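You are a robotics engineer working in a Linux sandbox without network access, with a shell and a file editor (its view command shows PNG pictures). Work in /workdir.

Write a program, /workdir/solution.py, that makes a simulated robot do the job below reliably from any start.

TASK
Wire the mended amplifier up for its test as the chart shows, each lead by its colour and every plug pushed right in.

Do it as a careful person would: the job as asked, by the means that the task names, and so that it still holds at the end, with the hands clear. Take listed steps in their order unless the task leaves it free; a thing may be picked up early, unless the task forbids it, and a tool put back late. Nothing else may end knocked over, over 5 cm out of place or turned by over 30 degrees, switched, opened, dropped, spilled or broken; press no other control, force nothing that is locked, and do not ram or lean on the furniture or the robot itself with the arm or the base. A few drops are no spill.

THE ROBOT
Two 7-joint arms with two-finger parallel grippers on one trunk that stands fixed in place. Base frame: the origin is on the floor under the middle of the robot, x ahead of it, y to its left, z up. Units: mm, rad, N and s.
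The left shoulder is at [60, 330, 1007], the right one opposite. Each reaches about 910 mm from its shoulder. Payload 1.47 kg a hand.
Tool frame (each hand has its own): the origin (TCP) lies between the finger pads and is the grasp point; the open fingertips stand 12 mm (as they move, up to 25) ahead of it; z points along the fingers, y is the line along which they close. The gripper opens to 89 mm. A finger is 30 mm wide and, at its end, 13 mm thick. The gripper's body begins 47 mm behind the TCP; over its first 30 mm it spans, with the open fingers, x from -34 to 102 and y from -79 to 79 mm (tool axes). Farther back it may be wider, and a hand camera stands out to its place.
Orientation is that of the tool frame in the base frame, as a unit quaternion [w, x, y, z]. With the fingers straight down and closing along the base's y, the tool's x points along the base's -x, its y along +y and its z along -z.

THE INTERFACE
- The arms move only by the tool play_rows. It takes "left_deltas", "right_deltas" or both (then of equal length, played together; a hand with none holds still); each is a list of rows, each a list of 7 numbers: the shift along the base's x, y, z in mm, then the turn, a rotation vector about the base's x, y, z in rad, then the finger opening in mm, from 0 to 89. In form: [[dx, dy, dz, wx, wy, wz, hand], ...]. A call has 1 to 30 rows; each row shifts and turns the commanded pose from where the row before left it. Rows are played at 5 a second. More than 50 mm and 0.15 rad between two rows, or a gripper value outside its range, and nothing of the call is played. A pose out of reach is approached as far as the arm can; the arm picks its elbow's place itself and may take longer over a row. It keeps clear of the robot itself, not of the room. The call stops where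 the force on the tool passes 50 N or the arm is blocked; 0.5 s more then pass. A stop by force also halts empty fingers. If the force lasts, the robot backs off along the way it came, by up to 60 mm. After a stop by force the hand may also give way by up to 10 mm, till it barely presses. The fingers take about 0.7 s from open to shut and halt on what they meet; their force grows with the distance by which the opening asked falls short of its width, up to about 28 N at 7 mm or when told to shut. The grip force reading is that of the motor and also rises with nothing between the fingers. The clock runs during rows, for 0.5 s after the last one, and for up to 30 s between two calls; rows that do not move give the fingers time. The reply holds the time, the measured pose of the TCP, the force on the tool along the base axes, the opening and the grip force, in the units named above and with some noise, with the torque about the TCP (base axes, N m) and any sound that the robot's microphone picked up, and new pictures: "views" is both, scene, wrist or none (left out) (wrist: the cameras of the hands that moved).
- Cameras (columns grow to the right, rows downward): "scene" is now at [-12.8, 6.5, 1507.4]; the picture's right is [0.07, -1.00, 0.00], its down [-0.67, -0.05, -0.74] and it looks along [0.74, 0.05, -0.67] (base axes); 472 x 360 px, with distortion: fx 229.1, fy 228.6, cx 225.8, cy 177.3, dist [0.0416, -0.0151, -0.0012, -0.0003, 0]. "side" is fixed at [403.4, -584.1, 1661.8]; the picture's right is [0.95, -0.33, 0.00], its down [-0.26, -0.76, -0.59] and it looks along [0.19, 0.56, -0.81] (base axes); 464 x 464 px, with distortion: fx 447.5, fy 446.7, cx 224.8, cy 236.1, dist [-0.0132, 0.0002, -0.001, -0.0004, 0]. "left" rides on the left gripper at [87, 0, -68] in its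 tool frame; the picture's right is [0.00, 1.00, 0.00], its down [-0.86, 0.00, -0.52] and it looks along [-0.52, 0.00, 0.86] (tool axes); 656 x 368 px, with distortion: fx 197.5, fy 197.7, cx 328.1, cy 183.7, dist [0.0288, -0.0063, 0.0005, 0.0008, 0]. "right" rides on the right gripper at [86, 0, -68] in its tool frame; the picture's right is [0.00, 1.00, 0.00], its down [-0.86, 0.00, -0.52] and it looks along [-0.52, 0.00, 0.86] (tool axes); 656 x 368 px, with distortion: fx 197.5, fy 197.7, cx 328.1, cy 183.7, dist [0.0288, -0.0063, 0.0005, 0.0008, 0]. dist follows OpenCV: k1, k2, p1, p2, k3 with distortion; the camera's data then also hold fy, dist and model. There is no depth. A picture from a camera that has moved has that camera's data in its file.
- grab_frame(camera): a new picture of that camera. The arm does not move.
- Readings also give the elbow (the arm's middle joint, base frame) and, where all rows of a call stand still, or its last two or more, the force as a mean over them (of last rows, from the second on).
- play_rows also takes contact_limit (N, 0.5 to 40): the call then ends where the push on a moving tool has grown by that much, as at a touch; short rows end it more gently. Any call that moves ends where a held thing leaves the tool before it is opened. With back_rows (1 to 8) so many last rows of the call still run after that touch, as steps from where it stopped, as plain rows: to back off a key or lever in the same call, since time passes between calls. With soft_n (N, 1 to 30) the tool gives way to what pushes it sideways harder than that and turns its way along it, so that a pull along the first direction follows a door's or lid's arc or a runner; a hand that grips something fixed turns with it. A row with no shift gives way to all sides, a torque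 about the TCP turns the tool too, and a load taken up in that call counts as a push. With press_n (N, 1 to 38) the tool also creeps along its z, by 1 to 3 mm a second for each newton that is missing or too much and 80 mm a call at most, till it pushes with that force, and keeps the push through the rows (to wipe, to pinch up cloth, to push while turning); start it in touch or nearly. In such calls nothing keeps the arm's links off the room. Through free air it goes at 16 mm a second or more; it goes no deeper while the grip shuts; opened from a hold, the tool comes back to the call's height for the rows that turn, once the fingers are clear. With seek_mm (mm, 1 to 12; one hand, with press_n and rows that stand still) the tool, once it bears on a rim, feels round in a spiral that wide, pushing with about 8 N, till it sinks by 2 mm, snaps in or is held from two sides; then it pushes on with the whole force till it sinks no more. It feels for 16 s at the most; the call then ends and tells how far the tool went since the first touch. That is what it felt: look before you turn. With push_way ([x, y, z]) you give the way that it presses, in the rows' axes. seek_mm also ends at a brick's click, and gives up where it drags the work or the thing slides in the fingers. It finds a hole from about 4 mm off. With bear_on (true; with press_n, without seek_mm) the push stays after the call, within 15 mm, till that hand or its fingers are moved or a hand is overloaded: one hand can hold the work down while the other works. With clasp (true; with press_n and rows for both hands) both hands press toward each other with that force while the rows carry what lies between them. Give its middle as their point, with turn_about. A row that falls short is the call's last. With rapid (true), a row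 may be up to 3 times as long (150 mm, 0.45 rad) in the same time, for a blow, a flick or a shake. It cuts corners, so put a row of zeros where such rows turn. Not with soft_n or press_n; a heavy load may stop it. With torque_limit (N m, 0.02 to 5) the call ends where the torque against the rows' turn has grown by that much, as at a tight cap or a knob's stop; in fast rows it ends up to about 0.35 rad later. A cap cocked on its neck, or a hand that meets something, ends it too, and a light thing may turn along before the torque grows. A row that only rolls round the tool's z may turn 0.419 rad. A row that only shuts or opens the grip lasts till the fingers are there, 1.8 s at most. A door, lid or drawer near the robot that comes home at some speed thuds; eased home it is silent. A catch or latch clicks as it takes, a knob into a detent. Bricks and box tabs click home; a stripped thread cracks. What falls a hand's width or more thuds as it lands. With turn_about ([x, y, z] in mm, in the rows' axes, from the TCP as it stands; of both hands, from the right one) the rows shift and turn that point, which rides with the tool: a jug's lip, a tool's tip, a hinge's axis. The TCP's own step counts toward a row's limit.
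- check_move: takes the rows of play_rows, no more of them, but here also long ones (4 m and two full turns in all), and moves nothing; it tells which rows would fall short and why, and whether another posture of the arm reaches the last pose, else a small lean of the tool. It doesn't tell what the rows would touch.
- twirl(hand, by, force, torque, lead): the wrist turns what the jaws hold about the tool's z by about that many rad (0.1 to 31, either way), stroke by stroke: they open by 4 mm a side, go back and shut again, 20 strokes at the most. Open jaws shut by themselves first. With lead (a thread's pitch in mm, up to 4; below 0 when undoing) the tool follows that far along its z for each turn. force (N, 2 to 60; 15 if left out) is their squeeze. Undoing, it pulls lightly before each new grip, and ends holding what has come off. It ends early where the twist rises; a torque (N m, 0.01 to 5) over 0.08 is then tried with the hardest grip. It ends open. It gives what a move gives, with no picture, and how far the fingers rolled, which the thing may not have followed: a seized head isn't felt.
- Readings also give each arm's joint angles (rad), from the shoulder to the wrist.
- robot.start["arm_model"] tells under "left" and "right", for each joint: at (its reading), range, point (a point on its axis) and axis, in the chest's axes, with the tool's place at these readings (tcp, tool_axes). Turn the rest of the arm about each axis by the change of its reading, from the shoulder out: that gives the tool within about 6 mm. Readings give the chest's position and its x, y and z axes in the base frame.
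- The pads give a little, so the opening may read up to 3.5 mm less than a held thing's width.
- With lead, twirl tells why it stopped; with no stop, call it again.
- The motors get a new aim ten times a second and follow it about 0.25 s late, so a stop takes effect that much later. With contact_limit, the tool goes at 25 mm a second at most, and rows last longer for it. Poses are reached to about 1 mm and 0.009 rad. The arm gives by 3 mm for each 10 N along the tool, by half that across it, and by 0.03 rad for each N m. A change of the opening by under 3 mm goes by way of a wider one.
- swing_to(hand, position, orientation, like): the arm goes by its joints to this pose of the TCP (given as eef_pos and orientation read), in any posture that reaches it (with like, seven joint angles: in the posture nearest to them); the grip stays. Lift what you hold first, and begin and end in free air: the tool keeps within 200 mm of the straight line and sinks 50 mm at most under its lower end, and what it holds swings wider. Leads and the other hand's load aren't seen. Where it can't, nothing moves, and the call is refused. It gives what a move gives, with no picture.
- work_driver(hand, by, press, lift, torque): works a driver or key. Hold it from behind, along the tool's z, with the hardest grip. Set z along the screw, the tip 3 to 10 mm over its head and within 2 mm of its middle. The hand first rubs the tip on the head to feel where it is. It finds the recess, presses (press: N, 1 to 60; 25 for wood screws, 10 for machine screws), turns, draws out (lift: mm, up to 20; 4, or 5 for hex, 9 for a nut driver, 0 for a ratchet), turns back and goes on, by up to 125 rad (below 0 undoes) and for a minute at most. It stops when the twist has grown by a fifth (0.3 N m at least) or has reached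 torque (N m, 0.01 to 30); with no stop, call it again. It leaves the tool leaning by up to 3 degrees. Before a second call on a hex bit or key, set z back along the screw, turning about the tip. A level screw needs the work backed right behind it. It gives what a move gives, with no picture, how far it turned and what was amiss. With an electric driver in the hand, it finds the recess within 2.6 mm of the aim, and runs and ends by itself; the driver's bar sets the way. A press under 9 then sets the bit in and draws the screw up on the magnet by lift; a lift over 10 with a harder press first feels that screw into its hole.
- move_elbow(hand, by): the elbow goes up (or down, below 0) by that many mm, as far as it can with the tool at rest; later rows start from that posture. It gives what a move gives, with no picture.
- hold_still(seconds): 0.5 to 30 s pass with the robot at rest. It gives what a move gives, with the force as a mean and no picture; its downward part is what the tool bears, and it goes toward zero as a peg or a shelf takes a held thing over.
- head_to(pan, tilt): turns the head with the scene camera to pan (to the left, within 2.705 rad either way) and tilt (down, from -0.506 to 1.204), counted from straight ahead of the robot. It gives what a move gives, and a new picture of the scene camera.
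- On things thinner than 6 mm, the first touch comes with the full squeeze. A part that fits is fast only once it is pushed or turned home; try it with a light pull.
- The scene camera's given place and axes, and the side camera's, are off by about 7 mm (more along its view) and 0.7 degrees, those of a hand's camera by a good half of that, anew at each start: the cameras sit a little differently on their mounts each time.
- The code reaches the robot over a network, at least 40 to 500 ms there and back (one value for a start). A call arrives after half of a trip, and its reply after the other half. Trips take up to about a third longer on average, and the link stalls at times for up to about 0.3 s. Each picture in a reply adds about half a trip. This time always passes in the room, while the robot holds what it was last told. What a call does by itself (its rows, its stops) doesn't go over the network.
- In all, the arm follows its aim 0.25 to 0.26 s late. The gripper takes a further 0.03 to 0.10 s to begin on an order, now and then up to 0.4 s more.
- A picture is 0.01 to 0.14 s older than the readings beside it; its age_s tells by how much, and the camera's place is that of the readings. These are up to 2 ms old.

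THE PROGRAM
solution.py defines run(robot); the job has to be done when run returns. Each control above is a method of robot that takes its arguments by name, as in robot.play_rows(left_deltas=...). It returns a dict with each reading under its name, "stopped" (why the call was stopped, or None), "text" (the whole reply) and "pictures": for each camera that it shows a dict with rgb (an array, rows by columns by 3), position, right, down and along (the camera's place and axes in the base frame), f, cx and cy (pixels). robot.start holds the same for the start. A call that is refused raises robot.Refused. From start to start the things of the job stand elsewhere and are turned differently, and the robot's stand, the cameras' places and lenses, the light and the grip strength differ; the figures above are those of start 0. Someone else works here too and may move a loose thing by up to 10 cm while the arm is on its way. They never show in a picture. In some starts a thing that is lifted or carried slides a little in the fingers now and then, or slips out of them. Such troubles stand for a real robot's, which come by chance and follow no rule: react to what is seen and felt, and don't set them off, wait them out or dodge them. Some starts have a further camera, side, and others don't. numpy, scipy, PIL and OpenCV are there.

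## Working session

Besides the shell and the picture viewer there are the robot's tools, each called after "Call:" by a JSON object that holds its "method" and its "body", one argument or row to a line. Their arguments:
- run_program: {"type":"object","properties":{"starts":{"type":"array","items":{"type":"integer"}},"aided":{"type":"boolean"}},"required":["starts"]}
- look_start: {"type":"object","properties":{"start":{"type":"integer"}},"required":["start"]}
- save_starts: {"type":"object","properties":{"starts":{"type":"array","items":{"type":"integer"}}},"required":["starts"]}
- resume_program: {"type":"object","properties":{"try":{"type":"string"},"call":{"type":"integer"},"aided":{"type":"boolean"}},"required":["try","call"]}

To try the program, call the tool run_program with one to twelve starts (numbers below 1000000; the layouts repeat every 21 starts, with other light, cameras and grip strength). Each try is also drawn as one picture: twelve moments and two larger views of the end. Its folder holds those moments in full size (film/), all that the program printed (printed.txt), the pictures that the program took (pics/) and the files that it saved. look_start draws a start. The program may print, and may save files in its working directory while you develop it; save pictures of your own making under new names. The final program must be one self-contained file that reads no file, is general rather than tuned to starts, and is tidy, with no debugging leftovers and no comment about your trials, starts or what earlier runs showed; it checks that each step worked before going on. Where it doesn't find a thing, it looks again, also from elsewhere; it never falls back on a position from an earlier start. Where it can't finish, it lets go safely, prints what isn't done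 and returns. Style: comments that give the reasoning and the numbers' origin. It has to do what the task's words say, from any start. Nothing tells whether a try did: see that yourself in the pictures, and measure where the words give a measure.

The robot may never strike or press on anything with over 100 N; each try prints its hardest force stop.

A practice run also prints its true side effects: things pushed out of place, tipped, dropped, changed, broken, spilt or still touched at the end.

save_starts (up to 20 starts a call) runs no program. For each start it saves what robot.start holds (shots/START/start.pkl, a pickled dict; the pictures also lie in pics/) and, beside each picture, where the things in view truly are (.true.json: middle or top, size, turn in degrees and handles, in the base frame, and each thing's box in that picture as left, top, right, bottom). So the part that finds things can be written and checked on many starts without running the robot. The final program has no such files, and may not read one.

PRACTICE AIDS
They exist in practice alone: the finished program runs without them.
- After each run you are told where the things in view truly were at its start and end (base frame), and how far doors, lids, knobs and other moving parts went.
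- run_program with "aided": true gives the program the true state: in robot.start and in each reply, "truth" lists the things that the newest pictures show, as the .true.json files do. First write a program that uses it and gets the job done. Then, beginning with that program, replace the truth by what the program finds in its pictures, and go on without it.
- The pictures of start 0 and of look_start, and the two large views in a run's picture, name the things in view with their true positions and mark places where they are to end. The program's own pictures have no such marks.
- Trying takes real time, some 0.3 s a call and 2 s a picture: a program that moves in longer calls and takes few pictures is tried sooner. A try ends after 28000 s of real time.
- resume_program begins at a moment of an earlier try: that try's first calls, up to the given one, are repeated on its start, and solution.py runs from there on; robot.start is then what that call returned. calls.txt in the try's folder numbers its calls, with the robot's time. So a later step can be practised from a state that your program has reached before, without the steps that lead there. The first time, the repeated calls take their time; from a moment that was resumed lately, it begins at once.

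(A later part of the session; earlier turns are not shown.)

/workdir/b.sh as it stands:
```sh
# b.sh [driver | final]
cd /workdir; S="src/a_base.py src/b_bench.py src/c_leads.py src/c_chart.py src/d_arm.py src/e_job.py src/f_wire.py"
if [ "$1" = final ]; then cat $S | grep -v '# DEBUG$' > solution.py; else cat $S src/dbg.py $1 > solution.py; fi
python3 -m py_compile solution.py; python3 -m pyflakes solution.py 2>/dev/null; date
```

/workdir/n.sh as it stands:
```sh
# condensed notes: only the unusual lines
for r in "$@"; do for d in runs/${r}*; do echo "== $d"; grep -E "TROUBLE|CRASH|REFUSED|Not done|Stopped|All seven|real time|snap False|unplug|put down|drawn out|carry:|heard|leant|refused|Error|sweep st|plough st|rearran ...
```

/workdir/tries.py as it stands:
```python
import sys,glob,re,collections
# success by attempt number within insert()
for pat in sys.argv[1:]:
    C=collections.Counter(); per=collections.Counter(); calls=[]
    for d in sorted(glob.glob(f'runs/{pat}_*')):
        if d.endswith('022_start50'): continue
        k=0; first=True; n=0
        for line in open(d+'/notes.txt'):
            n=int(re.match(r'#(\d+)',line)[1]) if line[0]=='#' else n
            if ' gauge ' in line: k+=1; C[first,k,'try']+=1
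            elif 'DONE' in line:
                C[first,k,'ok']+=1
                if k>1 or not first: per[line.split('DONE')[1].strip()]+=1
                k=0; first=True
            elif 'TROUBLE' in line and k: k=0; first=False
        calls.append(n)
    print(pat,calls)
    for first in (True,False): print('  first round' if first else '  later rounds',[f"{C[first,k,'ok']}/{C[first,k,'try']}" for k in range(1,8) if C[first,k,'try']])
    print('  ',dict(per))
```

Call:
{"method": "run_program", "body": {
  "starts": [20,66,67,73,75,77,78,80,81,82,84,134]
}}

```text
start 20: the program ran to its end; ended at 1289 s after 569 calls; force stops 0; side effects: none; picture: runs/036_start20/film.png
truly, at the start (base frame, mm): red test lead middle [501.0, -32.0, 742.0]; red plug middle [579.0, 45.0, 748.0], turned 148.0 degrees; red plug middle [535.0, 73.0, 748.0], turned 148.0 degrees; black test lead middle [743.0, -391.0, 745.0]; black plug middle [639.0, -431.0, 748.0], turned -58.0 degrees; black plug middle [670.0, -472.0, 748.0], turned -58.0 degrees; yellow test lead middle [583.0, -284.0, 745.0]; yellow plug middle [619.0, -179.0, 748.0], turned 177.0 degrees; yellow plug middle [567.0, -176.0, 748.0], turned 177.0 degrees; green test lead middle [848.0, 300.0, 745.0]; green plug middle [767.0, 358.0, 748.0], turned -111.0 degrees; green plug middle [749.0, 310.0, 748.0], turned -111.0 degrees; blue test lead middle [539.0, 313.0, 745.0]; blue plug middle [543.0, 202.0, 748.0], turned 16.0 degrees; blue plug middle [593.0, 217.0, 748.0], turned 16.0 degrees; white test lead middle [759.0, 348.0, 745.0]
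truly, at the end (base frame, mm): red test lead middle [682.0, 79.0, 818.0]; red plug middle [715.0, 55.0, 790.0], turned -91.0 degrees; red plug middle [670.0, 145.0, 804.0], turned 47.0 degrees; black test lead middle [696.0, 73.0, 803.0]; black plug middle [670.0, 115.0, 804.0], turned 90.0 degrees; black plug middle [715.0, 25.0, 790.0], turned -90.0 degrees; yellow test lead middle [656.0, 142.0, 805.0]; yellow plug middle [670.0, 244.0, 796.0], turned 135.0 degrees; yellow plug middle [670.0, 55.0, 790.0], turned -89.0 degrees; green test lead middle [707.0, 111.0, 850.0]; green plug middle [670.0, 25.0, 790.0], turned -89.0 degrees; green plug middle [670.0, 215.0, 796.0], turned 156.0 degrees; blue test lead middle [730.0, -89.0, 827.0]; blue plug middle [715.0, -35.0, 790.0], turned -90.0 degrees; blue plug middle [670.0, -85.0, 786.0], turned -16.0 degrees; white test lead middle [716.0, -167.0, 828.0]

start 66: the program ran to its end; ended at 1232 s after 478 calls; force stops 0; side effects: none; picture: runs/036_start66/film.png
truly, at the start (base frame, mm): red test lead middle [600.0, -21.0, 745.0]; red plug middle [598.0, 91.0, 748.0], turned -143.0 degrees; red plug middle [556.0, 60.0, 748.0], turned -143.0 degrees; black test lead middle [747.0, -320.0, 745.0]; black plug middle [638.0, -334.0, 748.0], turned -72.0 degrees; black plug middle [655.0, -382.0, 748.0], turned -66.0 degrees; yellow test lead middle [508.0, -171.0, 743.0]; yellow plug middle [587.0, -94.0, 748.0], turned 148.0 degrees; yellow plug middle [543.0, -66.0, 748.0], turned 148.0 degrees; green test lead middle [759.0, 396.0, 745.0]; green plug middle [648.0, 403.0, 748.0], turned -80.0 degrees; green plug middle [657.0, 352.0, 748.0], turned -80.0 degrees; blue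 test lead middle [523.0, 289.0, 744.0]; blue plug middle [525.0, 179.0, 748.0], turned 14.0 degrees; blue plug middle [575.0, 192.0, 748.0], turned 14.0 degrees; white test lead middle [702.0, 491.0, 745.0]
truly, at the end (base frame, mm): red test lead middle [698.0, 136.0, 823.0]; red plug middle [670.0, 195.0, 804.0], turned -104.0 degrees; red plug middle [715.0, 105.0, 790.0], turned -93.0 degrees; black test lead middle [667.0, 107.0, 806.0]; black plug middle [670.0, 165.0, 804.0], turned 111.0 degrees; black plug middle [715.0, 75.0, 790.0], turned -90.0 degrees; yellow test lead middle [705.0, 191.0, 824.0]; yellow plug middle [670.0, 295.0, 796.0], turned 136.0 degrees; yellow plug middle [670.0, 105.0, 790.0], turned -85.0 degrees; green test lead middle [688.0, 168.0, 823.0]; green plug middle [670.0, 75.0, 790.0], turned -89.0 degrees; green plug middle [670.0, 265.0, 796.0], turned -29.0 degrees; blue test lead middle [700.0, -6.0, 815.0]; blue plug middle [670.0, -35.0, 786.0], turned 117.0 degrees; blue plug middle [715.0, 14.0, 790.0], turned -87.0 degrees; white test lead middle [713.0, -121.0, 822.0]

start 67: the program ran to its end; ended at 1117 s after 471 calls; force stops 0; side effects: none; picture: runs/036_start67/film.png
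truly, at the start (base frame, mm): red test lead middle [530.0, 77.0, 745.0]; red plug middle [583.0, 173.0, 748.0], turned 165.0 degrees; red plug middle [533.0, 187.0, 748.0], turned 165.0 degrees; black test lead middle [747.0, -345.0, 745.0]; black plug middle [658.0, -280.0, 748.0], turned -113.0 degrees; black plug middle [638.0, -328.0, 748.0], turned -113.0 degrees; yellow test lead middle [550.0, 4.0, 745.0]; yellow plug middle [581.0, 110.0, 748.0], turned 177.0 degrees; yellow plug middle [529.0, 112.0, 748.0], turned 177.0 degrees; green test lead middle [805.0, 443.0, 745.0]; green plug middle [695.0, 457.0, 748.0], turned -83.0 degrees; green plug middle [701.0, 405.0, 748.0], turned -83.0 degrees; blue test lead middle [559.0, 397.0, 745.0]; blue plug middle [529.0, 291.0, 748.0], turned -3.0 degrees; blue plug middle [580.0, 288.0, 748.0], turned -3.0 degrees; white test lead middle [776.0, 641.0, 745.0]
truly, at the end (base frame, mm): red test lead middle [677.0, 164.0, 811.0]; red plug middle [715.0, 155.0, 790.0], turned -94.0 degrees; red plug middle [670.0, 245.0, 804.0], turned -93.0 degrees; black test lead middle [670.0, 157.0, 805.0]; black plug middle [670.0, 215.0, 804.0], turned 108.0 degrees; black plug middle [715.0, 125.0, 790.0], turned -90.0 degrees; yellow test lead middle [697.0, 238.0, 824.0]; yellow plug middle [670.0, 155.0, 790.0], turned -90.0 degrees; yellow plug middle [670.0, 345.0, 796.0], turned -156.0 degrees; green test lead middle [711.0, 212.0, 827.0]; green plug middle [670.0, 125.0, 790.0], turned -90.0 degrees; green plug middle [670.0, 315.0, 796.0], turned -25.0 degrees; blue test lead middle [714.0, 0.0, 814.0]; blue plug middle [715.0, 65.0, 790.0], turned -92.0 degrees; blue plug middle [670.0, 15.0, 786.0],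 turned -29.0 degrees; white test lead middle [667.0, -55.0, 803.0]

start 73: the program ran to its end; ended at 1050 s after 442 calls; force stops 0; side effects: none; picture: runs/036_start73/film.png
truly, at the start (base frame, mm): red test lead middle [572.0, -76.0, 745.0]; red plug middle [598.0, 28.0, 748.0], turned 176.0 degrees; red plug middle [546.0, 32.0, 748.0], turned 176.0 degrees; black test lead middle [725.0, -365.0, 745.0]; black plug middle [616.0, -381.0, 748.0], turned -68.0 degrees; black plug middle [636.0, -429.0, 748.0], turned -68.0 degrees; yellow test lead middle [542.0, -246.0, 745.0]; yellow plug middle [589.0, -146.0, 748.0], turned 168.0 degrees; yellow plug middle [538.0, -136.0, 748.0], turned 168.0 degrees; green test lead middle [773.0, 340.0, 746.0]; green plug middle [669.0, 375.0, 748.0], turned -95.0 degrees; green plug middle [663.0, 323.0, 748.0], turned -95.0 degrees; blue test lead middle [532.0, 325.0, 745.0]; blue plug middle [547.0, 216.0, 748.0], turned 22.0 degrees; blue plug middle [595.0, 235.0, 748.0], turned 22.0 degrees; white test lead middle [752.0, 396.0, 745.0]
truly, at the end (base frame, mm): red test lead middle [722.0, 101.0, 823.0]; red plug middle [670.0, 145.0, 804.0], turned 89.0 degrees; red plug middle [715.0, 55.0, 790.0], turned -89.0 degrees; black test lead middle [702.0, 72.0, 806.0]; black plug middle [670.0, 115.0, 804.0], turned 90.0 degrees; black plug middle [715.0, 25.0, 790.0], turned -89.0 degrees; yellow test lead middle [710.0, 136.0, 822.0]; yellow plug middle [670.0, 245.0, 796.0], turned 136.0 degrees; yellow plug middle [670.0, 55.0, 790.0], turned -89.0 degrees; green test lead middle [707.0, 103.0, 830.0]; green plug middle [670.0, 25.0, 790.0], turned -87.0 degrees; green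 plug middle [670.0, 215.0, 796.0], turned -91.0 degrees; blue test lead middle [730.0, -86.0, 825.0]; blue plug middle [715.0, -35.0, 790.0], turned -89.0 degrees; blue plug middle [670.0, -85.0, 786.0], turned -23.0 degrees; white test lead middle [713.0, -151.0, 839.0]

start 75: the program ran to its end; ended at 1037 s after 488 calls; force stops 0; side effects: none; picture: runs/036_start75/film.png
truly, at the start (base frame, mm): red test lead middle [599.0, -52.0, 745.0]; red plug middle [609.0, 58.0, 748.0], turned -172.0 degrees; red plug middle [558.0, 51.0, 748.0], turned -172.0 degrees; black test lead middle [667.0, -273.0, 745.0]; black plug middle [559.0, -297.0, 748.0], turned -65.0 degrees; black plug middle [581.0, -344.0, 748.0], turned -65.0 degrees; yellow test lead middle [556.0, -209.0, 745.0]; yellow plug middle [573.0, -101.0, 748.0], turned -174.0 degrees; yellow plug middle [523.0, -104.0, 748.0], turned -176.0 degrees; green test lead middle [793.0, 385.0, 745.0]; green plug middle [686.0, 412.0, 748.0], turned -91.0 degrees; green plug middle [685.0, 360.0, 748.0], turned -91.0 degrees; blue test lead middle [553.0, 331.0, 745.0]; blue plug middle [564.0, 222.0, 748.0], turned 20.0 degrees; blue plug middle [613.0, 239.0, 748.0], turned 20.0 degrees; white test lead middle [707.0, 596.0, 745.0]
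truly, at the end (base frame, mm): red test lead middle [702.0, 130.0, 827.0]; red plug middle [670.0, 195.0, 804.0], turned -113.0 degrees; red plug middle [715.0, 105.0, 790.0], turned -91.0 degrees; black test lead middle [669.0, 95.0, 806.0]; black plug middle [670.0, 165.0, 804.0], turned 92.0 degrees; black plug middle [715.0, 75.0, 790.0], turned -89.0 degrees; yellow test lead middle [709.0, 182.0, 836.0]; yellow plug middle [670.0, 105.0, 790.0], turned -90.0 degrees; yellow plug middle [670.0, 294.0, 796.0], turned -68.0 degrees; green test lead middle [702.0, 162.0, 830.0]; green plug middle [670.0, 75.0, 790.0], turned -90.0 degrees; green plug middle [670.0, 265.0, 796.0], turned -56.0 degrees; blue test lead middle [725.0, 21.0, 829.0]; blue plug middle [715.0, 15.0, 790.0], turned -90.0 degrees; blue plug middle [670.0, -35.0, 786.0], turned -1.0 degrees; white test lead middle [703.0, -83.0, 824.0]

start 77: the program ran to its end; ended at 1034 s after 458 calls; force stops 0; side effects: none; picture: runs/036_start77/film.png
truly, at the start (base frame, mm): red test lead middle [606.0, -38.0, 745.0]; red plug middle [585.0, 73.0, 748.0], turned -150.0 degrees; red plug middle [540.0, 47.0, 748.0], turned -150.0 degrees; black test lead middle [676.0, -364.0, 745.0]; black plug middle [565.0, -337.0, 748.0], turned -74.0 degrees; black plug middle [580.0, -387.0, 748.0], turned -74.0 degrees; yellow test lead middle [542.0, -258.0, 745.0]; yellow plug middle [593.0, -161.0, 748.0], turned 166.0 degrees; yellow plug middle [543.0, -148.0, 748.0], turned 166.0 degrees; green test lead middle [803.0, 367.0, 745.0]; green plug middle [693.0, 382.0, 748.0], turned -84.0 degrees; green plug middle [698.0, 331.0, 748.0], turned -84.0 degrees; blue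 test lead middle [546.0, 290.0, 745.0]; blue plug middle [550.0, 179.0, 748.0], turned 16.0 degrees; blue plug middle [600.0, 193.0, 748.0], turned 16.0 degrees; white test lead middle [734.0, 488.0, 745.0]
truly, at the end (base frame, mm): red test lead middle [675.0, 102.0, 840.0]; red plug middle [670.0, 145.0, 804.0], turned -143.0 degrees; red plug middle [715.0, 55.0, 790.0], turned -89.0 degrees; black test lead middle [736.0, 55.0, 820.0]; black plug middle [670.0, 115.0, 804.0], turned 179.0 degrees; black plug middle [715.0, 25.0, 790.0], turned -90.0 degrees; yellow test lead middle [703.0, 130.0, 825.0]; yellow plug middle [670.0, 245.0, 796.0], turned 94.0 degrees; yellow plug middle [670.0, 55.0, 790.0], turned -90.0 degrees; green test lead middle [711.0, 114.0, 824.0]; green plug middle [670.0, 25.0, 790.0], turned -90.0 degrees; green plug middle [670.0, 215.0, 796.0], turned 4.0 degrees; blue test lead middle [709.0, -22.0, 814.0]; blue plug middle [715.0, -35.0, 790.0], turned -91.0 degrees; blue plug middle [670.0, -85.0, 786.0], turned 112.0 degrees; white test lead middle [699.0, -173.0, 822.0]

start 78: the program ran to its end; ended at 1270 s after 506 calls; force stops 0; side effects: none; picture: runs/036_start78/film.png
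truly, at the start (base frame, mm): red test lead middle [536.0, 32.0, 745.0]; red plug middle [592.0, 127.0, 748.0], turned 163.0 degrees; red plug middle [542.0, 142.0, 748.0], turned 163.0 degrees; black test lead middle [669.0, -385.0, 745.0]; black plug middle [564.0, -352.0, 748.0], turned -94.0 degrees; black plug middle [560.0, -404.0, 748.0], turned -94.0 degrees; yellow test lead middle [606.0, -204.0, 745.0]; yellow plug middle [606.0, -94.0, 748.0], turned -166.0 degrees; yellow plug middle [556.0, -106.0, 748.0], turned -166.0 degrees; green test lead middle [768.0, 379.0, 745.0]; green plug middle [666.0, 423.0, 748.0], turned -99.0 degrees; green plug middle [657.0, 372.0, 748.0], turned -100.0 degrees; blue test lead middle [567.0, 336.0, 745.0]; blue plug middle [530.0, 230.0, 748.0], turned 1.0 degrees; blue plug middle [582.0, 231.0, 748.0], turned 1.0 degrees; white test lead middle [661.0, 409.0, 745.0]
truly, at the end (base frame, mm): red test lead middle [673.0, 149.0, 832.0]; red plug middle [670.0, 195.0, 804.0], turned -142.0 degrees; red plug middle [715.0, 105.0, 790.0], turned -90.0 degrees; black test lead middle [696.0, 123.0, 803.0]; black plug middle [670.0, 165.0, 804.0], turned 112.0 degrees; black plug middle [715.0, 75.0, 790.0], turned -87.0 degrees; yellow test lead middle [653.0, 205.0, 811.0]; yellow plug middle [670.0, 295.0, 796.0], turned 136.0 degrees; yellow plug middle [670.0, 105.0, 790.0], turned -87.0 degrees; green test lead middle [696.0, 177.0, 822.0]; green plug middle [670.0, 75.0, 790.0], turned -88.0 degrees; green plug middle [670.0, 265.0, 796.0], turned -88.0 degrees; blue test lead middle [687.0, 0.0, 815.0]; blue plug middle [670.0, -35.0, 786.0], turned 95.0 degrees; blue plug middle [715.0, 15.0, 790.0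], turned -90.0 degrees; white test lead middle [697.0, -114.0, 828.0]

start 80: the program ran to its end; ended at 1144 s after 505 calls; force stops 0; side effects: none; picture: runs/036_start80/film.png
truly, at the start (base frame, mm): red test lead middle [575.0, -118.0, 745.0]; red plug middle [593.0, -20.0, 748.0], turned -178.0 degrees; red plug middle [541.0, -22.0, 748.0], turned -178.0 degrees; black test lead middle [707.0, -446.0, 745.0]; black plug middle [609.0, -394.0, 748.0], turned -105.0 degrees; black plug middle [596.0, -444.0, 748.0], turned -105.0 degrees; yellow test lead middle [509.0, -258.0, 743.0]; yellow plug middle [585.0, -178.0, 748.0], turned 150.0 degrees; yellow plug middle [539.0, -152.0, 748.0], turned 151.0 degrees; green test lead middle [768.0, 334.0, 745.0]; green plug middle [661.0, 359.0, 748.0], turned -90.0 degrees; green plug middle [661.0, 307.0, 748.0], turned -90.0 degrees; blue test lead middle [612.0, 245.0, 745.0]; blue plug middle [567.0, 145.0, 748.0], turned -13.0 degrees; blue plug middle [618.0, 133.0, 748.0], turned -13.0 degrees; white test lead middle [790.0, 507.0, 745.0]
truly, at the end (base frame, mm): red test lead middle [693.0, 91.0, 836.0]; red plug middle [670.0, 145.0, 804.0], turned -90.0 degrees; red plug middle [715.0, 55.0, 790.0], turned -90.0 degrees; black test lead middle [698.0, 72.0, 806.0]; black plug middle [670.0, 115.0, 805.0], turned 84.0 degrees; black plug middle [715.0, 25.0, 790.0], turned -88.0 degrees; yellow test lead middle [705.0, 135.0, 827.0]; yellow plug middle [670.0, 245.0, 796.0], turned 111.0 degrees; yellow plug middle [670.0, 55.0, 790.0], turned -89.0 degrees; green test lead middle [707.0, 110.0, 828.0]; green plug middle [670.0, 25.0, 790.0], turned -90.0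 degrees; green plug middle [670.0, 215.0, 796.0], turned -89.0 degrees; blue test lead middle [722.0, -37.0, 815.0]; blue plug middle [715.0, -35.0, 790.0], turned -90.0 degrees; blue plug middle [670.0, -85.0, 786.0], turned -40.0 degrees; white test lead middle [717.0, -157.0, 835.0]

start 81: the program ran to its end; ended at 977 s after 453 calls; force stops 0; side effects: none; picture: runs/036_start81/film.png
truly, at the start (base frame, mm): red test lead middle [546.0, -47.0, 745.0]; red plug middle [594.0, 52.0, 748.0], turned 167.0 degrees; red plug middle [544.0, 63.0, 748.0], turned 167.0 degrees; black test lead middle [652.0, -355.0, 745.0]; black plug middle [544.0, -319.0, 748.0], turned -81.0 degrees; black plug middle [552.0, -370.0, 748.0], turned -81.0 degrees; yellow test lead middle [556.0, -299.0, 745.0]; yellow plug middle [611.0, -203.0, 748.0], turned 164.0 degrees; yellow plug middle [561.0, -188.0, 748.0], turned 164.0 degrees; green test lead middle [774.0, 375.0, 745.0]; green plug middle [664.0, 375.0, 748.0], turned -77.0 degrees; green plug middle [676.0, 324.0, 748.0], turned -77.0 degrees; blue test lead middle [623.0, 286.0, 745.0]; blue plug middle [565.0, 193.0, 748.0], turned -20.0 degrees; blue plug middle [614.0, 175.0, 748.0], turned -20.0 degrees; white test lead middle [702.0, 483.0, 745.0]
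truly, at the end (base frame, mm): red test lead middle [710.0, 74.0, 827.0]; red plug middle [670.0, 145.0, 804.0], turned 149.0 degrees; red plug middle [715.0, 55.0, 790.0], turned -90.0 degrees; black test lead middle [716.0, 67.0, 830.0]; black plug middle [670.0, 115.0, 804.0], turned 136.0 degrees; black plug middle [715.0, 25.0, 790.0], turned -91.0 degrees; yellow test lead middle [712.0, 140.0, 825.0]; yellow plug middle [670.0, 245.0, 796.0], turned 137.0 degrees; yellow plug middle [670.0, 55.0, 790.0], turned -90.0 degrees; green test lead middle [709.0, 108.0, 827.0]; green plug middle [670.0, 25.0, 790.0], turned -88.0 degrees; green plug middle [670.0, 215.0, 796.0], turned -46.0 degrees; blue test lead middle [745.0, -59.0, 817.0]; blue plug middle [715.0, -35.0, 790.0], turned -90.0 degrees; blue plug middle [670.0, -85.0, 786.0], turned -41.0 degrees; white test lead middle [719.0, -163.0, 827.0]

start 82: the program ran to its end; ended at 1295 s after 585 calls; force stops 0; side effects: none; picture: runs/036_start82/film.png
truly, at the start (base frame, mm): red test lead middle [578.0, -57.0, 745.0]; red plug middle [593.0, 46.0, 748.0], turned -147.0 degrees; red plug middle [550.0, 18.0, 748.0], turned -147.0 degrees; black test lead middle [720.0, -520.0, 745.0]; black plug middle [649.0, -435.0, 748.0], turned -126.0 degrees; black plug middle [618.0, -477.0, 748.0], turned -126.0 degrees; yellow test lead middle [561.0, -220.0, 745.0]; yellow plug middle [599.0, -116.0, 748.0], turned 174.0 degrees; yellow plug middle [547.0, -111.0, 748.0], turned 174.0 degrees; green test lead middle [857.0, 369.0, 745.0]; green plug middle [746.0, 374.0, 748.0], turned -79.0 degrees; green plug middle [756.0, 323.0, 748.0], turned -79.0 degrees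; blue test lead middle [584.0, 323.0, 745.0]; blue plug middle [534.0, 225.0, 748.0], turned -13.0 degrees; blue plug middle [584.0, 213.0, 748.0], turned -13.0 degrees; white test lead middle [675.0, 466.0, 745.0]
truly, at the end (base frame, mm): red test lead middle [718.0, 63.0, 838.0]; red plug middle [670.0, 145.0, 804.0], turned -133.0 degrees; red plug middle [715.0, 55.0, 790.0], turned -90.0 degrees; black test lead middle [694.0, 45.0, 816.0]; black plug middle [715.0, 25.0, 790.0], turned -90.0 degrees; black plug middle [670.0, 115.0, 804.0], turned -78.0 degrees; yellow test lead middle [709.0, 143.0, 825.0]; yellow plug middle [670.0, 245.0, 796.0], turned 136.0 degrees; yellow plug middle [670.0, 55.0, 790.0], turned -90.0 degrees; green test lead middle [684.0, 98.0, 839.0]; green plug middle [670.0, 24.0, 790.0], turned -90.0 degrees; green plug middle [670.0, 215.0, 796.0], turned 176.0 degrees; blue test lead middle [721.0, -28.0, 821.0]; blue plug middle [715.0, -35.0, 790.0], turned -89.0 degrees; blue plug middle [670.0, -85.0, 786.0], turned 44.0 degrees; white test lead middle [702.0, -167.0, 828.0]

start 84: the program ran to its end; ended at 1030 s after 435 calls; force stops 0; side effects: none; picture: runs/036_start84/film.png
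truly, at the start (base frame, mm): red test lead middle [598.0, -33.0, 745.0]; red plug middle [608.0, 77.0, 748.0], turned -172.0 degrees; red plug middle [557.0, 70.0, 748.0], turned -172.0 degrees; black test lead middle [790.0, -398.0, 745.0]; black plug middle [681.0, -382.0, 748.0], turned -85.0 degrees; black plug middle [685.0, -434.0, 748.0], turned -85.0 degrees; yellow test lead middle [552.0, -221.0, 745.0]; yellow plug middle [599.0, -121.0, 748.0], turned 168.0 degrees; yellow plug middle [548.0, -110.0, 748.0], turned 168.0 degrees; green test lead middle [759.0, 319.0, 745.0]; green plug middle [659.0, 366.0, 748.0], turned -102.0 degrees; green plug middle [648.0, 315.0, 748.0], turned -102.0 degrees; blue test lead middle [602.0, 289.0, 745.0]; blue plug middle [539.0, 201.0, 748.0], turned -26.0 degrees; blue plug middle [586.0, 178.0, 748.0], turned -26.0 degrees; white test lead middle [646.0, 458.0, 745.0]
truly, at the end (base frame, mm): red test lead middle [730.0, 123.0, 829.0]; red plug middle [670.0, 145.0, 804.0], turned -96.0 degrees; red plug middle [715.0, 55.0, 790.0], turned -90.0 degrees; black test lead middle [732.0, 78.0, 835.0]; black plug middle [715.0, 25.0, 790.0], turned -90.0 degrees; black plug middle [670.0, 115.0, 804.0], turned -45.0 degrees; yellow test lead middle [714.0, 142.0, 823.0]; yellow plug middle [670.0, 245.0, 796.0], turned 111.0 degrees; yellow plug middle [670.0, 55.0, 790.0], turned -89.0 degrees; green test lead middle [698.0, 107.0, 831.0]; green plug middle [670.0, 25.0, 790.0], turned -89.0 degrees; green plug middle [670.0, 215.0, 796.0], turned -83.0 degrees; blue test lead middle [744.0, -54.0, 817.0]; blue plug middle [715.0, -35.0, 790.0], turned -89.0 degrees; blue plug middle [670.0, -85.0, 786.0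], turned -44.0 degrees; white test lead middle [713.0, -163.0, 829.0]

start 134: the program ran to its end; ended at 1114 s after 475 calls; force stops 0; side effects: none; picture: runs/036_start134/film.png
truly, at the start (base frame, mm): red test lead middle [587.0, -76.0, 751.0]; red plug middle [617.0, -26.0, 748.0], turned 176.0 degrees; red plug middle [565.0, -23.0, 748.0], turned 176.0 degrees; black test lead middle [714.0, -439.0, 745.0]; black plug middle [609.0, -403.0, 748.0], turned -96.0 degrees; black plug middle [604.0, -454.0, 748.0], turned -96.0 degrees; yellow test lead middle [577.0, -209.0, 745.0]; yellow plug middle [610.0, -104.0, 748.0], turned 176.0 degrees; yellow plug middle [558.0, -100.0, 748.0], turned 176.0 degrees; green test lead middle [819.0, 404.0, 745.0]; green plug middle [712.0, 375.0, 748.0], turned -61.0 degrees; green plug middle [737.0, 329.0, 748.0], turned -61.0 degrees; blue test lead middle [588.0, 330.0, 745.0]; blue plug middle [542.0, 229.0, 748.0], turned -11.0 degrees; blue plug middle [593.0, 220.0, 748.0], turned -11.0 degrees; white test lead middle [753.0, 534.0, 745.0]
truly, at the end (base frame, mm): red test lead middle [713.0, 112.0, 822.0]; red plug middle [670.0, 145.0, 804.0], turned -93.0 degrees; red plug middle [715.0, 55.0, 790.0], turned -90.0 degrees; black test lead middle [700.0, 72.0, 805.0]; black plug middle [670.0, 115.0, 804.0], turned 85.0 degrees; black plug middle [715.0, 25.0, 790.0], turned -90.0 degrees; yellow test lead middle [704.0, 134.0, 828.0]; yellow plug middle [670.0, 245.0, 796.0], turned 107.0 degrees; yellow plug middle [670.0, 55.0, 790.0], turned -89.0 degrees; green test lead middle [713.0, 122.0, 823.0]; green plug middle [670.0, 25.0, 790.0], turned -89.0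 degrees; green plug middle [670.0, 215.0, 796.0], turned 89.0 degrees; blue test lead middle [718.0, -48.0, 814.0]; blue plug middle [715.0, -35.0, 790.0], turned -89.0 degrees; blue plug middle [670.0, -85.0, 786.0], turned -40.0 degrees; white test lead middle [718.0, -147.0, 819.0]
```

```bash
cd /workdir; python3 tries.py 036; N=16 W=120 bash n.sh 036 | grep -v -E "real time|All seven"; grep -h "pressed again" runs/036*/notes.txt | awk '{printf "%s ",$NF}'; echo; grep -c "All seven" runs/036*/notes.txt | tr '\n' ' '; echo; cat runs/036*/notes.txt | grep -o "push: snap True proud [-0-9.]* F [-0-9.]*" | awk '{printf "%.0f\n",$7}' | sort -n | uniq -c | awk '{printf "%s:%s ",$2,$1}'
```

```text
036 [475, 569, 478, 471, 442, 488, 458, 506, 505, 453, 585, 435]
  first round ['161/170', '5/9', '1/4', '2/3', '1/1']
  later rounds []
   {'amplifier IN': 1, 'meter COM': 2, 'supply 0 V': 1, 'generator COM': 1, 'amplifier V+': 1, 'amplifier GND': 1, 'amplifier COM': 1, 'speaker +': 1}
== runs/036_start134
#37 straighten from -40 [(575,87,747.4 y-63 d0 s0.83)] [554. 220. 786.9]
#44 taut [ 558.4 -147.4 796.4] [-0.2, 3.0, 0.5] stopped in row 30 (right hand): the force on the tool changed by as much
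#284 now cost 424 style (-12, 20) yaw -154
#288 put down 22 [ 11. -389.8 90. ] -167
== runs/036_start20
#37 straighten from -120 [(610,-93,747.1 y-64 d0 s0.96), (552,134,747.1 y90 d0 s0.85)] [553.9 138.4 786.6]
#37 TROUBLE straighten: there is no room for the second hand
#236 push: snap False proud 1.5 F 7.2 w 11.8 [-8. -6.1 15.8] 2.5 [-6.5 -4.1 15.8] 1.8 [-4.7 -3.1 18. ] 1.5
#249 push: snap False proud 2.3 F 7.4 w 11.5 [-3.8 -2.2 13.9] 2.8 [-7.1 -4.2 17.9] 2.3
#256 sweep stopped [-16.9 29. 0.6] [-0.3, -1.0, -0.4]
#264 push: snap False proud 2.5 F 7.2 w 11.7 [-7.7 -4.5 14.4] 3.0 [-8.2 -4.6 18.6] 2.7 [-4.5 -1.8 18.9] 2.6
#280 push: snap False proud 2.3 F 8.0 w 11.7 [-9.3 -5.4 14.8] 2.8 [-8.2 -6.3 17.1] 2.4 [-6.3 -3.5 20. ] 2.3
#388 rearrange 520.0 tug inf anew inf
#392 now cost 520 style (-12, 20) yaw 161
#396 put down 34 [ 11.1 478.3 90. ] 122
#490 push: snap False proud 5.3 F 6.5 w 11.5 [-7.5 4.1 15.1] 6.4 [-7.6 4.5 18.8] 5.3
#551 push: snap True proud 2.5 F 3.7 w 12.5 [-9.2 -0.5 16.7] 2.1* [-5.8 0.3 18.8] 2.5*
#564 push: snap True proud 1.8 F 4.8 w 11.7 [-6.6 3.1 13.8] 1.9* [-2.2 2.3 18.1] 1.9*
== runs/036_start66
#53 rearrange inf tug inf anew 550
#59 ['heard: pop']
== runs/036_start67
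#319 now cost 412 style (-12, 20) yaw -170
#323 put down 22 [ -39.7 -360. 90. ] 180
#394 now cost 412 style (-12, 20) yaw -145
#398 put down 25 [-80.4 450. 90. ] 177
== runs/036_start73
== runs/036_start75
#193 push: snap False proud 2.0 F 6.0 w 12.8 [-4.4 0. 12.8] 3.0 [-3.4 2. 17.7] 2.0
#409 push: snap False proud 2.2 F 7.7 w 11.6 [-4.9 4. 12.3] 3.0 [-7.1 5.4 18.7] 2.0
== runs/036_start77
#322 now cost 411 style (0, 20) yaw -165
#326 put down 23 [ -34. -359.8 90. ] -179
== runs/036_start78
#317 push: snap False proud 2.2 F 6.5 w 11.6 [-2.2 -1.3 9.6] 5.3 [-3.5 -1. 14.3] 2.6 [-2. 1.2 21.5] 2.2
#331 push: snap False proud 4.6 F 3.4 w 11.6 [-4.8 -1.1 8.6] 6.9 [-7.2 -2.5 16.8] 5.3 [-1.7 -0.4 18.3] 4.6
#351 ['heard: pop']
== runs/036_start80
#46 push: snap False proud 2.1 F 6.1 w 11.6 [-5.8 0.8 14. ] 2.9 [-5.6 1.1 18.3] 1.9
#60 push: snap False proud 3.0 F 5.3 w 11.7 [-5.8 -0.2 8.5] 4.2 [-6.9 0.3 16.6] 3.1 [-4.9 0.5 18.5] 3.0
#81 rearrange inf tug inf anew 550
#89 ['heard: pop']
#486 sweep stopped [ 3. -0. -0.3] [-0.9, 0.0, 1.2]
== runs/036_start81
#153 TROUBLE black lead: the fingers did not close on one plug
== runs/036_start82
#164 push: snap False proud 1.9 F 6.7 w 11.8 [-4.5 -2.8 13. ] 2.8 [-6.7 -3.8 18.8] 1.9
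#277 now cost 410 style (0, 20) yaw -165
#281 put down 22 [ 12.7 -414.8 90. ] -117
#351 now cost 412 style (-12, 20) yaw -169
#355 put down 26 [-39.1 360. 90. ] -178
#388 push: snap False proud 1.8 F 3.2 w 11.8 [-4.5 4. 9.5] 4.6 [-6. 5.6 14.7] 2.8 [-6.1 4. 18.2] 1.8
#403 push: snap False proud 2.0 F 4.4 w 11.7 [-5.1 4.5 8.6] 4.9 [-10. 6.6 17.1] 2.3 [-5.2 3.5 16.3] 2.3 [-4.1 4.2 19.1] 
#418 push: snap True proud 1.5 F 8.8 w 11.7 [-7.9 5.4 15.9] 2.3 [-4.5 4.3 17.1] 1.4* [-4.2 4.4 19.6] 1.3*
#422 ['heard: pop']
#554 push: snap True proud 1.6 F 6.3 w 11.6 [-4.3 2.6 11.9] 1.7* [-3.5 1.2 18.3] 1.6*
#580 push: snap True proud 2.3 F 4.8 w 11.5 [-8.7 -2.1 17.4] 2.3* [-5.4 0.3 18.2] 2.3*
== runs/036_start84
-0.2 0.2 0.7 0.2 0.3 0.2 0.0 0.2 
runs/036_start134/notes.txt:1 runs/036_start20/notes.txt:1 runs/036_start66/notes.txt:1 runs/036_start67/notes.txt:1 runs/036_start73/notes.txt:1 runs/036_start75/notes.txt:1 runs/036_start77/notes.txt:1 runs/036_start78/notes.txt:1 runs/036_start80/notes.txt:1 runs/036_start81/notes.txt:1 runs/036_start82/notes.txt:1 runs/036_start84/notes.txt:1 
1:1 2:6 3:18 4:21 5:37 6:45 7:32 8:17 9:3 14:1 
```

```bash
cd /workdir && grep -E "push|DONE|check|gauge" runs/036_start80/notes.txt | sed -n 22,60p | cut -c1-150; grep -A6 -E "^#3[0-9] +take" runs/036_start20/notes.txt | cut -c1-140 | head -12
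```

```text
#231    DONE amplifier GND
#248    gauge -0.5 F [-0.2 -0.2  0.1]
#257    push: snap True proud 0.5 F 8.1 w 12.0 [-6.3  3.5 12.8] 3.9 [-5.7  2.1 14.7] 1.0* [-6.8  3.2 17.1] 0.7* [-5.5  1.7 19.9] 0.6*
#260    DONE supply 0 V
#282    gauge 0.5 F [-0.1  0.2  1.2]
#291    push: snap True proud 0.2 F 3.8 w 11.4 [-5.5  3.2  6.8] 1.1* [-7.2  4.9 14.1] 0.2* [-3.5  2.1 13.5] 0.2* [-3.3  2.3 16.7] 0.2*
#294    DONE amplifier IN
#311    gauge 1.4 F [-0.2 -0.7  0.1]
#318    push: snap True proud -0.1 F 6.6 w 12.6 [-1.5  0.1 10. ] -0.2* [-3.3  0.6 16.3] -0.2*
#321    DONE generator OUT
#341    gauge 1.2 F [-0.4  0.7  0.2]
#348    push: snap True proud 0.3 F 5.1 w 11.9 [-3.8  3.2  8.3] 0.3* [-6.8  4.8 18.2] 0.2*
#351    DONE amplifier COM
#368    gauge 0.5 F [-0.3 -0.2  0.9]
#376    push: snap True proud 0.0 F 5.8 w 10.9 [-9.1  2.7 13.5] 0.0* [-6.3  2.1 14.7] 0.0*
#379    DONE generator COM
#399    gauge 1.1 F [ 1.  -0.3 -0.5]
#407    push: snap True proud 0.1 F 5.4 w 11.6 [-6.5 -4.4 11.8] 0.1* [-5.7 -3.9 14.8] 0.2*
#410    DONE amplifier SPK-
#427    gauge 1.4 F [0.4 1.  1.3]
#434    push: snap True proud -0.1 F 2.6 w 11.5 [-4.7  1.6  8.7] -0.1* [-6.6  0.8 16.1] -0.1*
#437    DONE speaker -
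#457    gauge 1.4 F [-1.6 -0.3  0.6]
#465    push: snap True proud -0.2 F 3.3 w 11.4 [-6.1  5.6  8. ] -0.2* [-8.3  6.2 14.9] -0.2* [-4.7  3.7 13.7] -0.2*
#468    DONE meter COM
#485    gauge 1.3 F [-0.1  0.   0.5]
#492    push: snap True proud 0.1 F 3.7 w 11.9 [-4.   0.5 11.8] 0.1* [-7.2 -0.2 18.3] 0.0*
#495    DONE speaker +
#503 check: bare [] popped False doubted 0
#30    take: past 4.8 width 11.4 shoulder [-20.2  -0.   25.3] angle 8.1
#30    far share 0.09
#37    straighten from -120 [(610,-93,747.1 y-64 d0 s0.96), (552,134,747.1 y90 d0 s0.85)] [553.9 138.4 786.6]
#37    beside []
#37 TROUBLE straighten: there is no room for the second hand
#39    trail at [-143. -125.    0.]
#48    gauge 1.7 F [-0.2 -0.1  0.7]
```

View /workdir/runs/036_start80/film.png

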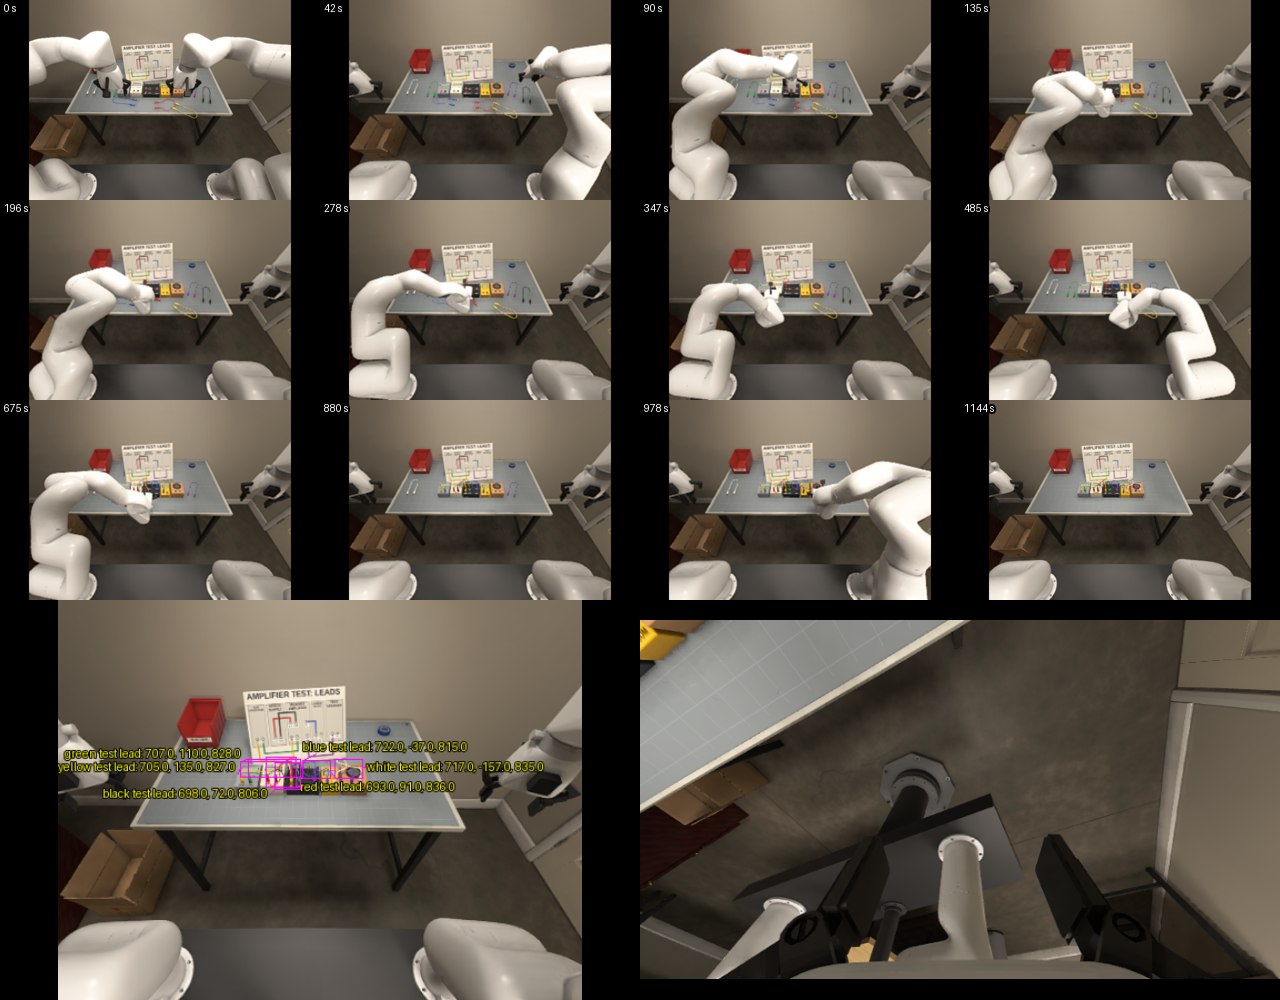

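```bash
cd /workdir && cp -r src src_036 && cat src/c_leads.py src/c_chart.py; bash b.sh final; awk 'length>120 {print FILENAME": "FNR": "length}' solution.py; wc solution.py
```

```text
# ---------------------------------------------------------------- the leads

MAT = ((-165, -575), (190, 593))  # Corners of the mat as far back as the chart, in bench axes.
# Hue of each lead against the mat, in degrees. White and black go by brightness instead.
HUES = {"red": 5, "yellow": 55, "green": 132, "blue": -144, "purple": -72}
COLOURS = (*HUES, "white", "black")
# A plug, measured in close pictures: its radius along its axis, counted forward from the
# shoulder where the pin comes out. From behind: cable, cone and body.
PLUG_RADIUS, PIN_LENGTH = 5.5, 15.0
PLUG_PROFILE = ((-54, -39, -38, -27.5, -27, 0), (1.8, 1.8, 2.2, 4.2, PLUG_RADIUS, PLUG_RADIUS))
ALONG, ASIDE = np.meshgrid(np.arange(-50, 12.1), np.arange(-9, 9.1), indexing="ij")


@functools.lru_cache(maxsize=None)
def plug_outline(slant, blur):
    """A plug as it shows on a sheet through its axis, to a camera `slant` degrees off that axis.
    Each ring of the plug shows as an ellipse; together they make its outline."""
    rings = np.arange(-54, 0.1, 0.5)
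    gaps = np.hypot((ALONG[..., None] - rings) * np.tan(np.radians(min(slant, 76))), ASIDE[..., None])
    return np.clip(0.5 - (gaps - np.interp(rings, *PLUG_PROFILE)).min(-1) / blur, 0, 1)


def tint_strength(ratio, colour):
    """How strongly each pixel has this colour, from its log ratio to a grey ground.
    A lead of that colour gives 0.4 to 1.4."""
    r, g, b = np.moveaxis(ratio, -1, 0)
    tint = (2 * r - g - b) / np.sqrt(6) + 1j * (g - b) / np.sqrt(2)
    if colour in HUES:
        tint = tint * np.exp(-1j * np.radians(HUES[colour]))
        strength = tint.real - 3 * np.maximum(np.abs(tint.imag) - 0.15 * tint.real - 0.02, 0)
    else:
        level = (r + g + b) / 3
        strength = np.minimum(level if colour == "white" else -level - 0.3, 0.6)
        strength -= 5 * np.maximum(np.abs(tint) - 0.2, 0)
    return np.maximum(strength, 0).astype(np.float32)


class Look:
    """A picture of the bench, sorted into the leads' colours."""

    def __init__(self, view, bench):
        self.view, self.bench = view.mount(bench.mounts[view.hand]), bench
        self.hidden = view.own_hand()
        for left, right, height in CASES.values():
            view.outline(bench.place(box_corners((CASE_FRONT, right, 0), (CASE_BACK, left, height))), self.hidden)
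        self.ratio = self.against_mat()
        self.open, self.strengths = (1 - self.hidden).astype(np.float32), {}

    def against_mat(self):
        """The log ratio of each pixel to the bare mat around it, which is free of the light's
        colour and of soft shadows. The mat's colour is found by leaving out what differs."""
        (front, right), (back, left) = MAT
        corners = np.array([(front, right, 0), (back, right, 0), (back, left, 0), (front, left, 0)])
        rim = np.linspace(corners, np.roll(corners, -1, 0), 40, axis=1).reshape(-1, 3)
        sight = np.zeros_like(self.hidden)
        cv2.fillPoly(sight, [np.round(self.view.pixels(self.bench.place(rim))).astype(np.int32)], 1)
        sight = sight > self.hidden
        log = np.log(self.view.rgb.astype(np.float32) + 10)
        if sight.sum() < 100:
            return np.zeros_like(log)
        tint = log - log.mean(-1, keepdims=True)
        grey = sight & (np.linalg.norm(tint - np.median(tint[sight], 0), axis=-1) < 0.1)
        bare, usual = grey, np.median(log[sight], 0)
        for spread, tolerance in ((16, 0.4), (10, 0.2), (7, 0.2)):
            weight = bare.astype(np.float32)
            mat = cv2.GaussianBlur(log * weight[..., None], (0, 0), spread) + 1e-3 * usual
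            mat /= cv2.GaussianBlur(weight, (0, 0), spread)[..., None] + 1e-3
            bare = grey & (np.linalg.norm(log - mat, axis=-1) < tolerance)
        return log - mat

    def strength(self, colour):
        """Two maps of the picture: how strong the colour is, and what is not hidden."""
        if colour not in self.strengths:
            # Closing fills the gleam that runs down a plug's back.
            closed = cv2.morphologyEx(tint_strength(self.ratio, colour), cv2.MORPH_CLOSE,
                                      cv2.getStructuringElement(cv2.MORPH_ELLIPSE, (5, 5)))
            self.strengths[colour] = np.dstack([closed * self.open, self.open])
        return self.strengths[colour]

    def misfit(self, plug):
        """Seen less expected outline of a plug, and how much of the plug is in sight."""
        ray = plug.middle - self.view.position
        across = np.cross(plug.axis, ray)
        slant = np.degrees(np.arctan2(norm(across), abs(plug.axis @ ray)))
        expected = plug_outline(4 * round(slant / 4), 1 + round(2 * self.view.mm_per_pixel(plug.middle)) / 2)
        sheet = plug.shoulder + ALONG[..., None] * plug.axis + ASIDE[..., None] * across / norm(across)
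        seen, sight = np.moveaxis(self.view.sample(sheet, self.strength(plug.colour)), -1, 0)
        in_sight = (sight * expected).sum() / expected.sum()
        sight = sight * ((ALONG < 0) | (np.abs(ASIDE) > 3))  # The bare pin may look any colour.
        level = max((seen * expected ** 4).sum() / max((sight * expected ** 4).sum(), 1), 0.35)
        misses = (np.clip(seen / level * 2 - 0.5, 0, 1) - expected) * sight / np.sqrt((expected ** 2).sum())
        return misses.ravel(), in_sight

    def score(self, plug):
        """1 for a perfect match. Plugs give over 0.85; cables and the bench's edge under 0.75."""
        misses, in_sight = self.misfit(plug)
        return in_sight - misses @ misses / max(in_sight, 0.1)

    def plugs(self, colour, least):
        """The plugs of a colour that lie on the bench, the surest first."""
        (front, right), (back, left) = MAT
        grid = level_grid(self.bench.place(((front + back) / 2, (left + right) / 2, PLUG_RADIUS)),
                          (back - front) / 2 + 15, (left - right) / 2 + 15, 1.0, self.bench.yaw)
        flat = np.minimum(self.view.sample(grid, self.strength(colour))[..., 0], 1.0)
        # A plug's body fills a small square, unlike a cable, and leaves a large one mostly bare.
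        body = cv2.morphologyEx(flat, cv2.MORPH_OPEN, np.ones((6, 6), np.uint8))
        body = cv2.GaussianBlur(body, (0, 0), 3) - 2 * cv2.blur(body, (61, 61))
        body[np.linalg.norm(grid - self.view.position, axis=-1) > 420] = 0
        found = []
        for _ in range(8):
            i, j = np.unravel_index(np.argmax(body), body.shape)
            if body[i, j] < 0.15:
                break
            cv2.circle(body, (int(j), int(i)), 16, 0, -1)
            # Body and cone look much alike from either end, so both ways round are fitted.
            line = max(range(0, 360, 20), key=lambda yaw: self.score(Plug(colour, grid[i, j], yaw)))
            for yaw in (line, line + 180):
                guesses = [Plug(colour, grid[i, j] + ahead * heading(yaw), yaw + turned)
                           for ahead in range(-6, 13, 3) for turned in (-10, 0, 10)]
                found.append(max(guesses, key=self.score).fitted([self]))
        # The bench's pale rim round the mat is as wide as a plug; only a sure match counts there.
        inside = [min(*(spot - MAT[0]), *(MAT[1] - spot)) for spot in (self.bench.local(p.middle)[:2] for p in found)]
        return distinct(plug for plug, gap in zip(found, inside) if plug.score > (least if gap > 8 else 0.85))


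class Plug:
    """A loose plug. Its pin points along the heading `yaw` and `dip` degrees down."""

    def __init__(self, colour, middle, yaw, dip=0.0, score=0.0):
        self.colour, self.middle, self.yaw, self.dip, self.score = colour, middle, yaw, dip, score
        self.axis = heading(yaw) * np.cos(np.radians(dip)) - UP * np.sin(np.radians(dip))
        self.shoulder = middle + 15 * self.axis

    def lowest(self):
        """The height of its lowest point: the pin's tip or either end of the body."""
        return min(self.shoulder[2] + along * self.axis[2] - radius * np.cos(np.radians(self.dip))
                   for along, radius in ((PIN_LENGTH, 2.0), (0.0, PLUG_RADIUS), (-27.0, PLUG_RADIUS)))

    def fitted(self, looks):
        """The plug near this one that fits the pictures best. Height and dip need two."""
        # The unknowns are counted from 100, which makes the trial steps 0.5 mm and 2 degrees.
        def moved(x):
            dx, dy, turned, dz, dipped = np.r_[x - 100, 0, 0][:5]
            return Plug(self.colour, self.middle + vec(dx, dy, dz), self.yaw + 4 * turned, self.dip + 4 * dipped)

        plug = moved(least_squares(lambda x: np.concatenate([look.misfit(moved(x))[0] for look in looks]),
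                                   np.full(3 if len(looks) == 1 else 5, 100.0),
                                   diff_step=0.005, max_nfev=12 * len(looks), xtol=1e-3 / len(looks) ** 2).x)
        plug.score = float(np.mean([look.score(plug) for look in looks]))
        return plug


def distinct(plugs):
    kept = []
    for plug in sorted(plugs, key=lambda p: -p.score):
        if all(norm(plug.middle - other.middle) > 18 for other in kept):
            kept.append(plug)
    return kept


# ---------------------------------------------------------------- the chart

# The board, measured in close pictures: half its width and how far it leans back. It draws
# the instruments from above, 0.771 times as wide, with the front sockets 114 mm up its face
# and the rear ones 171 mm.
BOARD_HALF, BOARD_LEAN = 210.7, np.radians(29.5)
DRAWN = {name: vec(0.771 * left - 2.6, 171.2 if back else 114.1) for name, (_, back, left, _) in SOCKETS.items()}


def on_board(bench, stands, spots):
    """Spots (left, up) of a board whose foot stands at (back, left, yaw) in bench axes."""
    back, left, yaw = np.moveaxis(np.asarray(stands)[..., None, :], -1, 0)
    depth, cos, sin = spots[..., 1] * np.sin(BOARD_LEAN), np.cos(np.radians(yaw)), np.sin(np.radians(yaw))
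    return bench.place(np.stack(np.broadcast_arrays(
        back + cos * depth - sin * spots[..., 0], left + sin * depth + cos * spots[..., 0],
        5 + spots[..., 1] * np.cos(BOARD_LEAN)), -1))


def find_board(view, bench):
    """Where the board stands, or None. Its foot and sides are brighter inside than outside."""
    light = np.log(view.mount(bench.mounts[view.hand]).rgb[..., 1] + np.float32(10))
    steps = np.linspace(0, 1, 9)[:, None]
    rim = np.concatenate([(BOARD_HALF, 20) + steps * (0, 150), (-BOARD_HALF, 20) + steps * (0, 150),
                          (-180, 0) + steps * (360, 0)])
    inward = np.repeat([(-1, 0), (1, 0), (0, 1)], len(steps), axis=0)
    stand = vec(210, 0, 0)
    for reach, step, margin in (((80, 250, 24), (8, 8, 4), 9), ((12, 12, 4), (1, 1, 0.5), 2.5)):
        stands = stand + np.array(list(itertools.product(*[np.arange(-r, r + 0.1, s) for r, s in zip(reach, step)])))
        inner, outer = (view.sample(on_board(bench, stands, rim + side * margin * inward), light) for side in (1, -1))
        edges = np.where(outer > 0, np.minimum(inner - outer, 0.8), 0).reshape(len(stands), 3, -1).mean(-1)
        best = np.argmax(edges.sum(-1))
        stand = stands[best]
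    return stand if edges[best].min() > 0.15 else None


def chart_votes(view, bench, stand):
    """For each socket and colour, how surely such a line leaves that socket on the chart.
    Lines leave upward or sideways, or go down behind the socket's name."""
    stubs = ((0, 1, 8, 20), (1, 0, 8, 15), (-1, 0, 8, 15), (0, -1, 27, 39))
    face = np.stack(np.meshgrid(np.arange(-200.0, 200, 8), np.arange(80.0, 200, 8)), -1)
    log = np.log(view.rgb + np.float32(10))
    ratio = log - np.median(view.sample(on_board(bench, stand, face), log), (0, 1))
    votes = np.zeros((len(SOCKETS), len(COLOURS)))
    for j, colour in enumerate(COLOURS):
        strength = tint_strength(ratio, colour)
        for (i, name), (x, y, near, far) in itertools.product(enumerate(SOCKETS), stubs):
            stub = DRAWN[name] + np.linspace(near, far, 7)[:, None, None] * (x, y)
            line = view.sample(on_board(bench, stand, stub + np.arange(-3.0, 4)[:, None] * (y, x)), strength)
            votes[i, j] = max(votes[i, j], np.percentile(line.max(1), 25))
    # A white line hardly shows on white paper, so white goes to the sockets with no other line.
    votes[:, COLOURS.index("white")] = 0.15
    return votes


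def chart_from(votes):
    """The two sockets of each colour, or None unless every socket clearly has its own."""
    rows, columns = linear_sum_assignment(np.repeat(votes, 2, axis=1), maximize=True)
    if (votes.argmax(1)[rows] != columns // 2).any():
        return None
    names = np.array(list(SOCKETS))
    return {colour: names[columns // 2 == j].tolist() for j, colour in enumerate(COLOURS)}
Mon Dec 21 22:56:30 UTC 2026
solution.py: 929: 121
solution.py: 936: 123
solution.py: 980: 123
solution.py: 984: 122
solution.py: 1021: 124
solution.py: 1052: 123
 1506  9742 77528 solution.py
```

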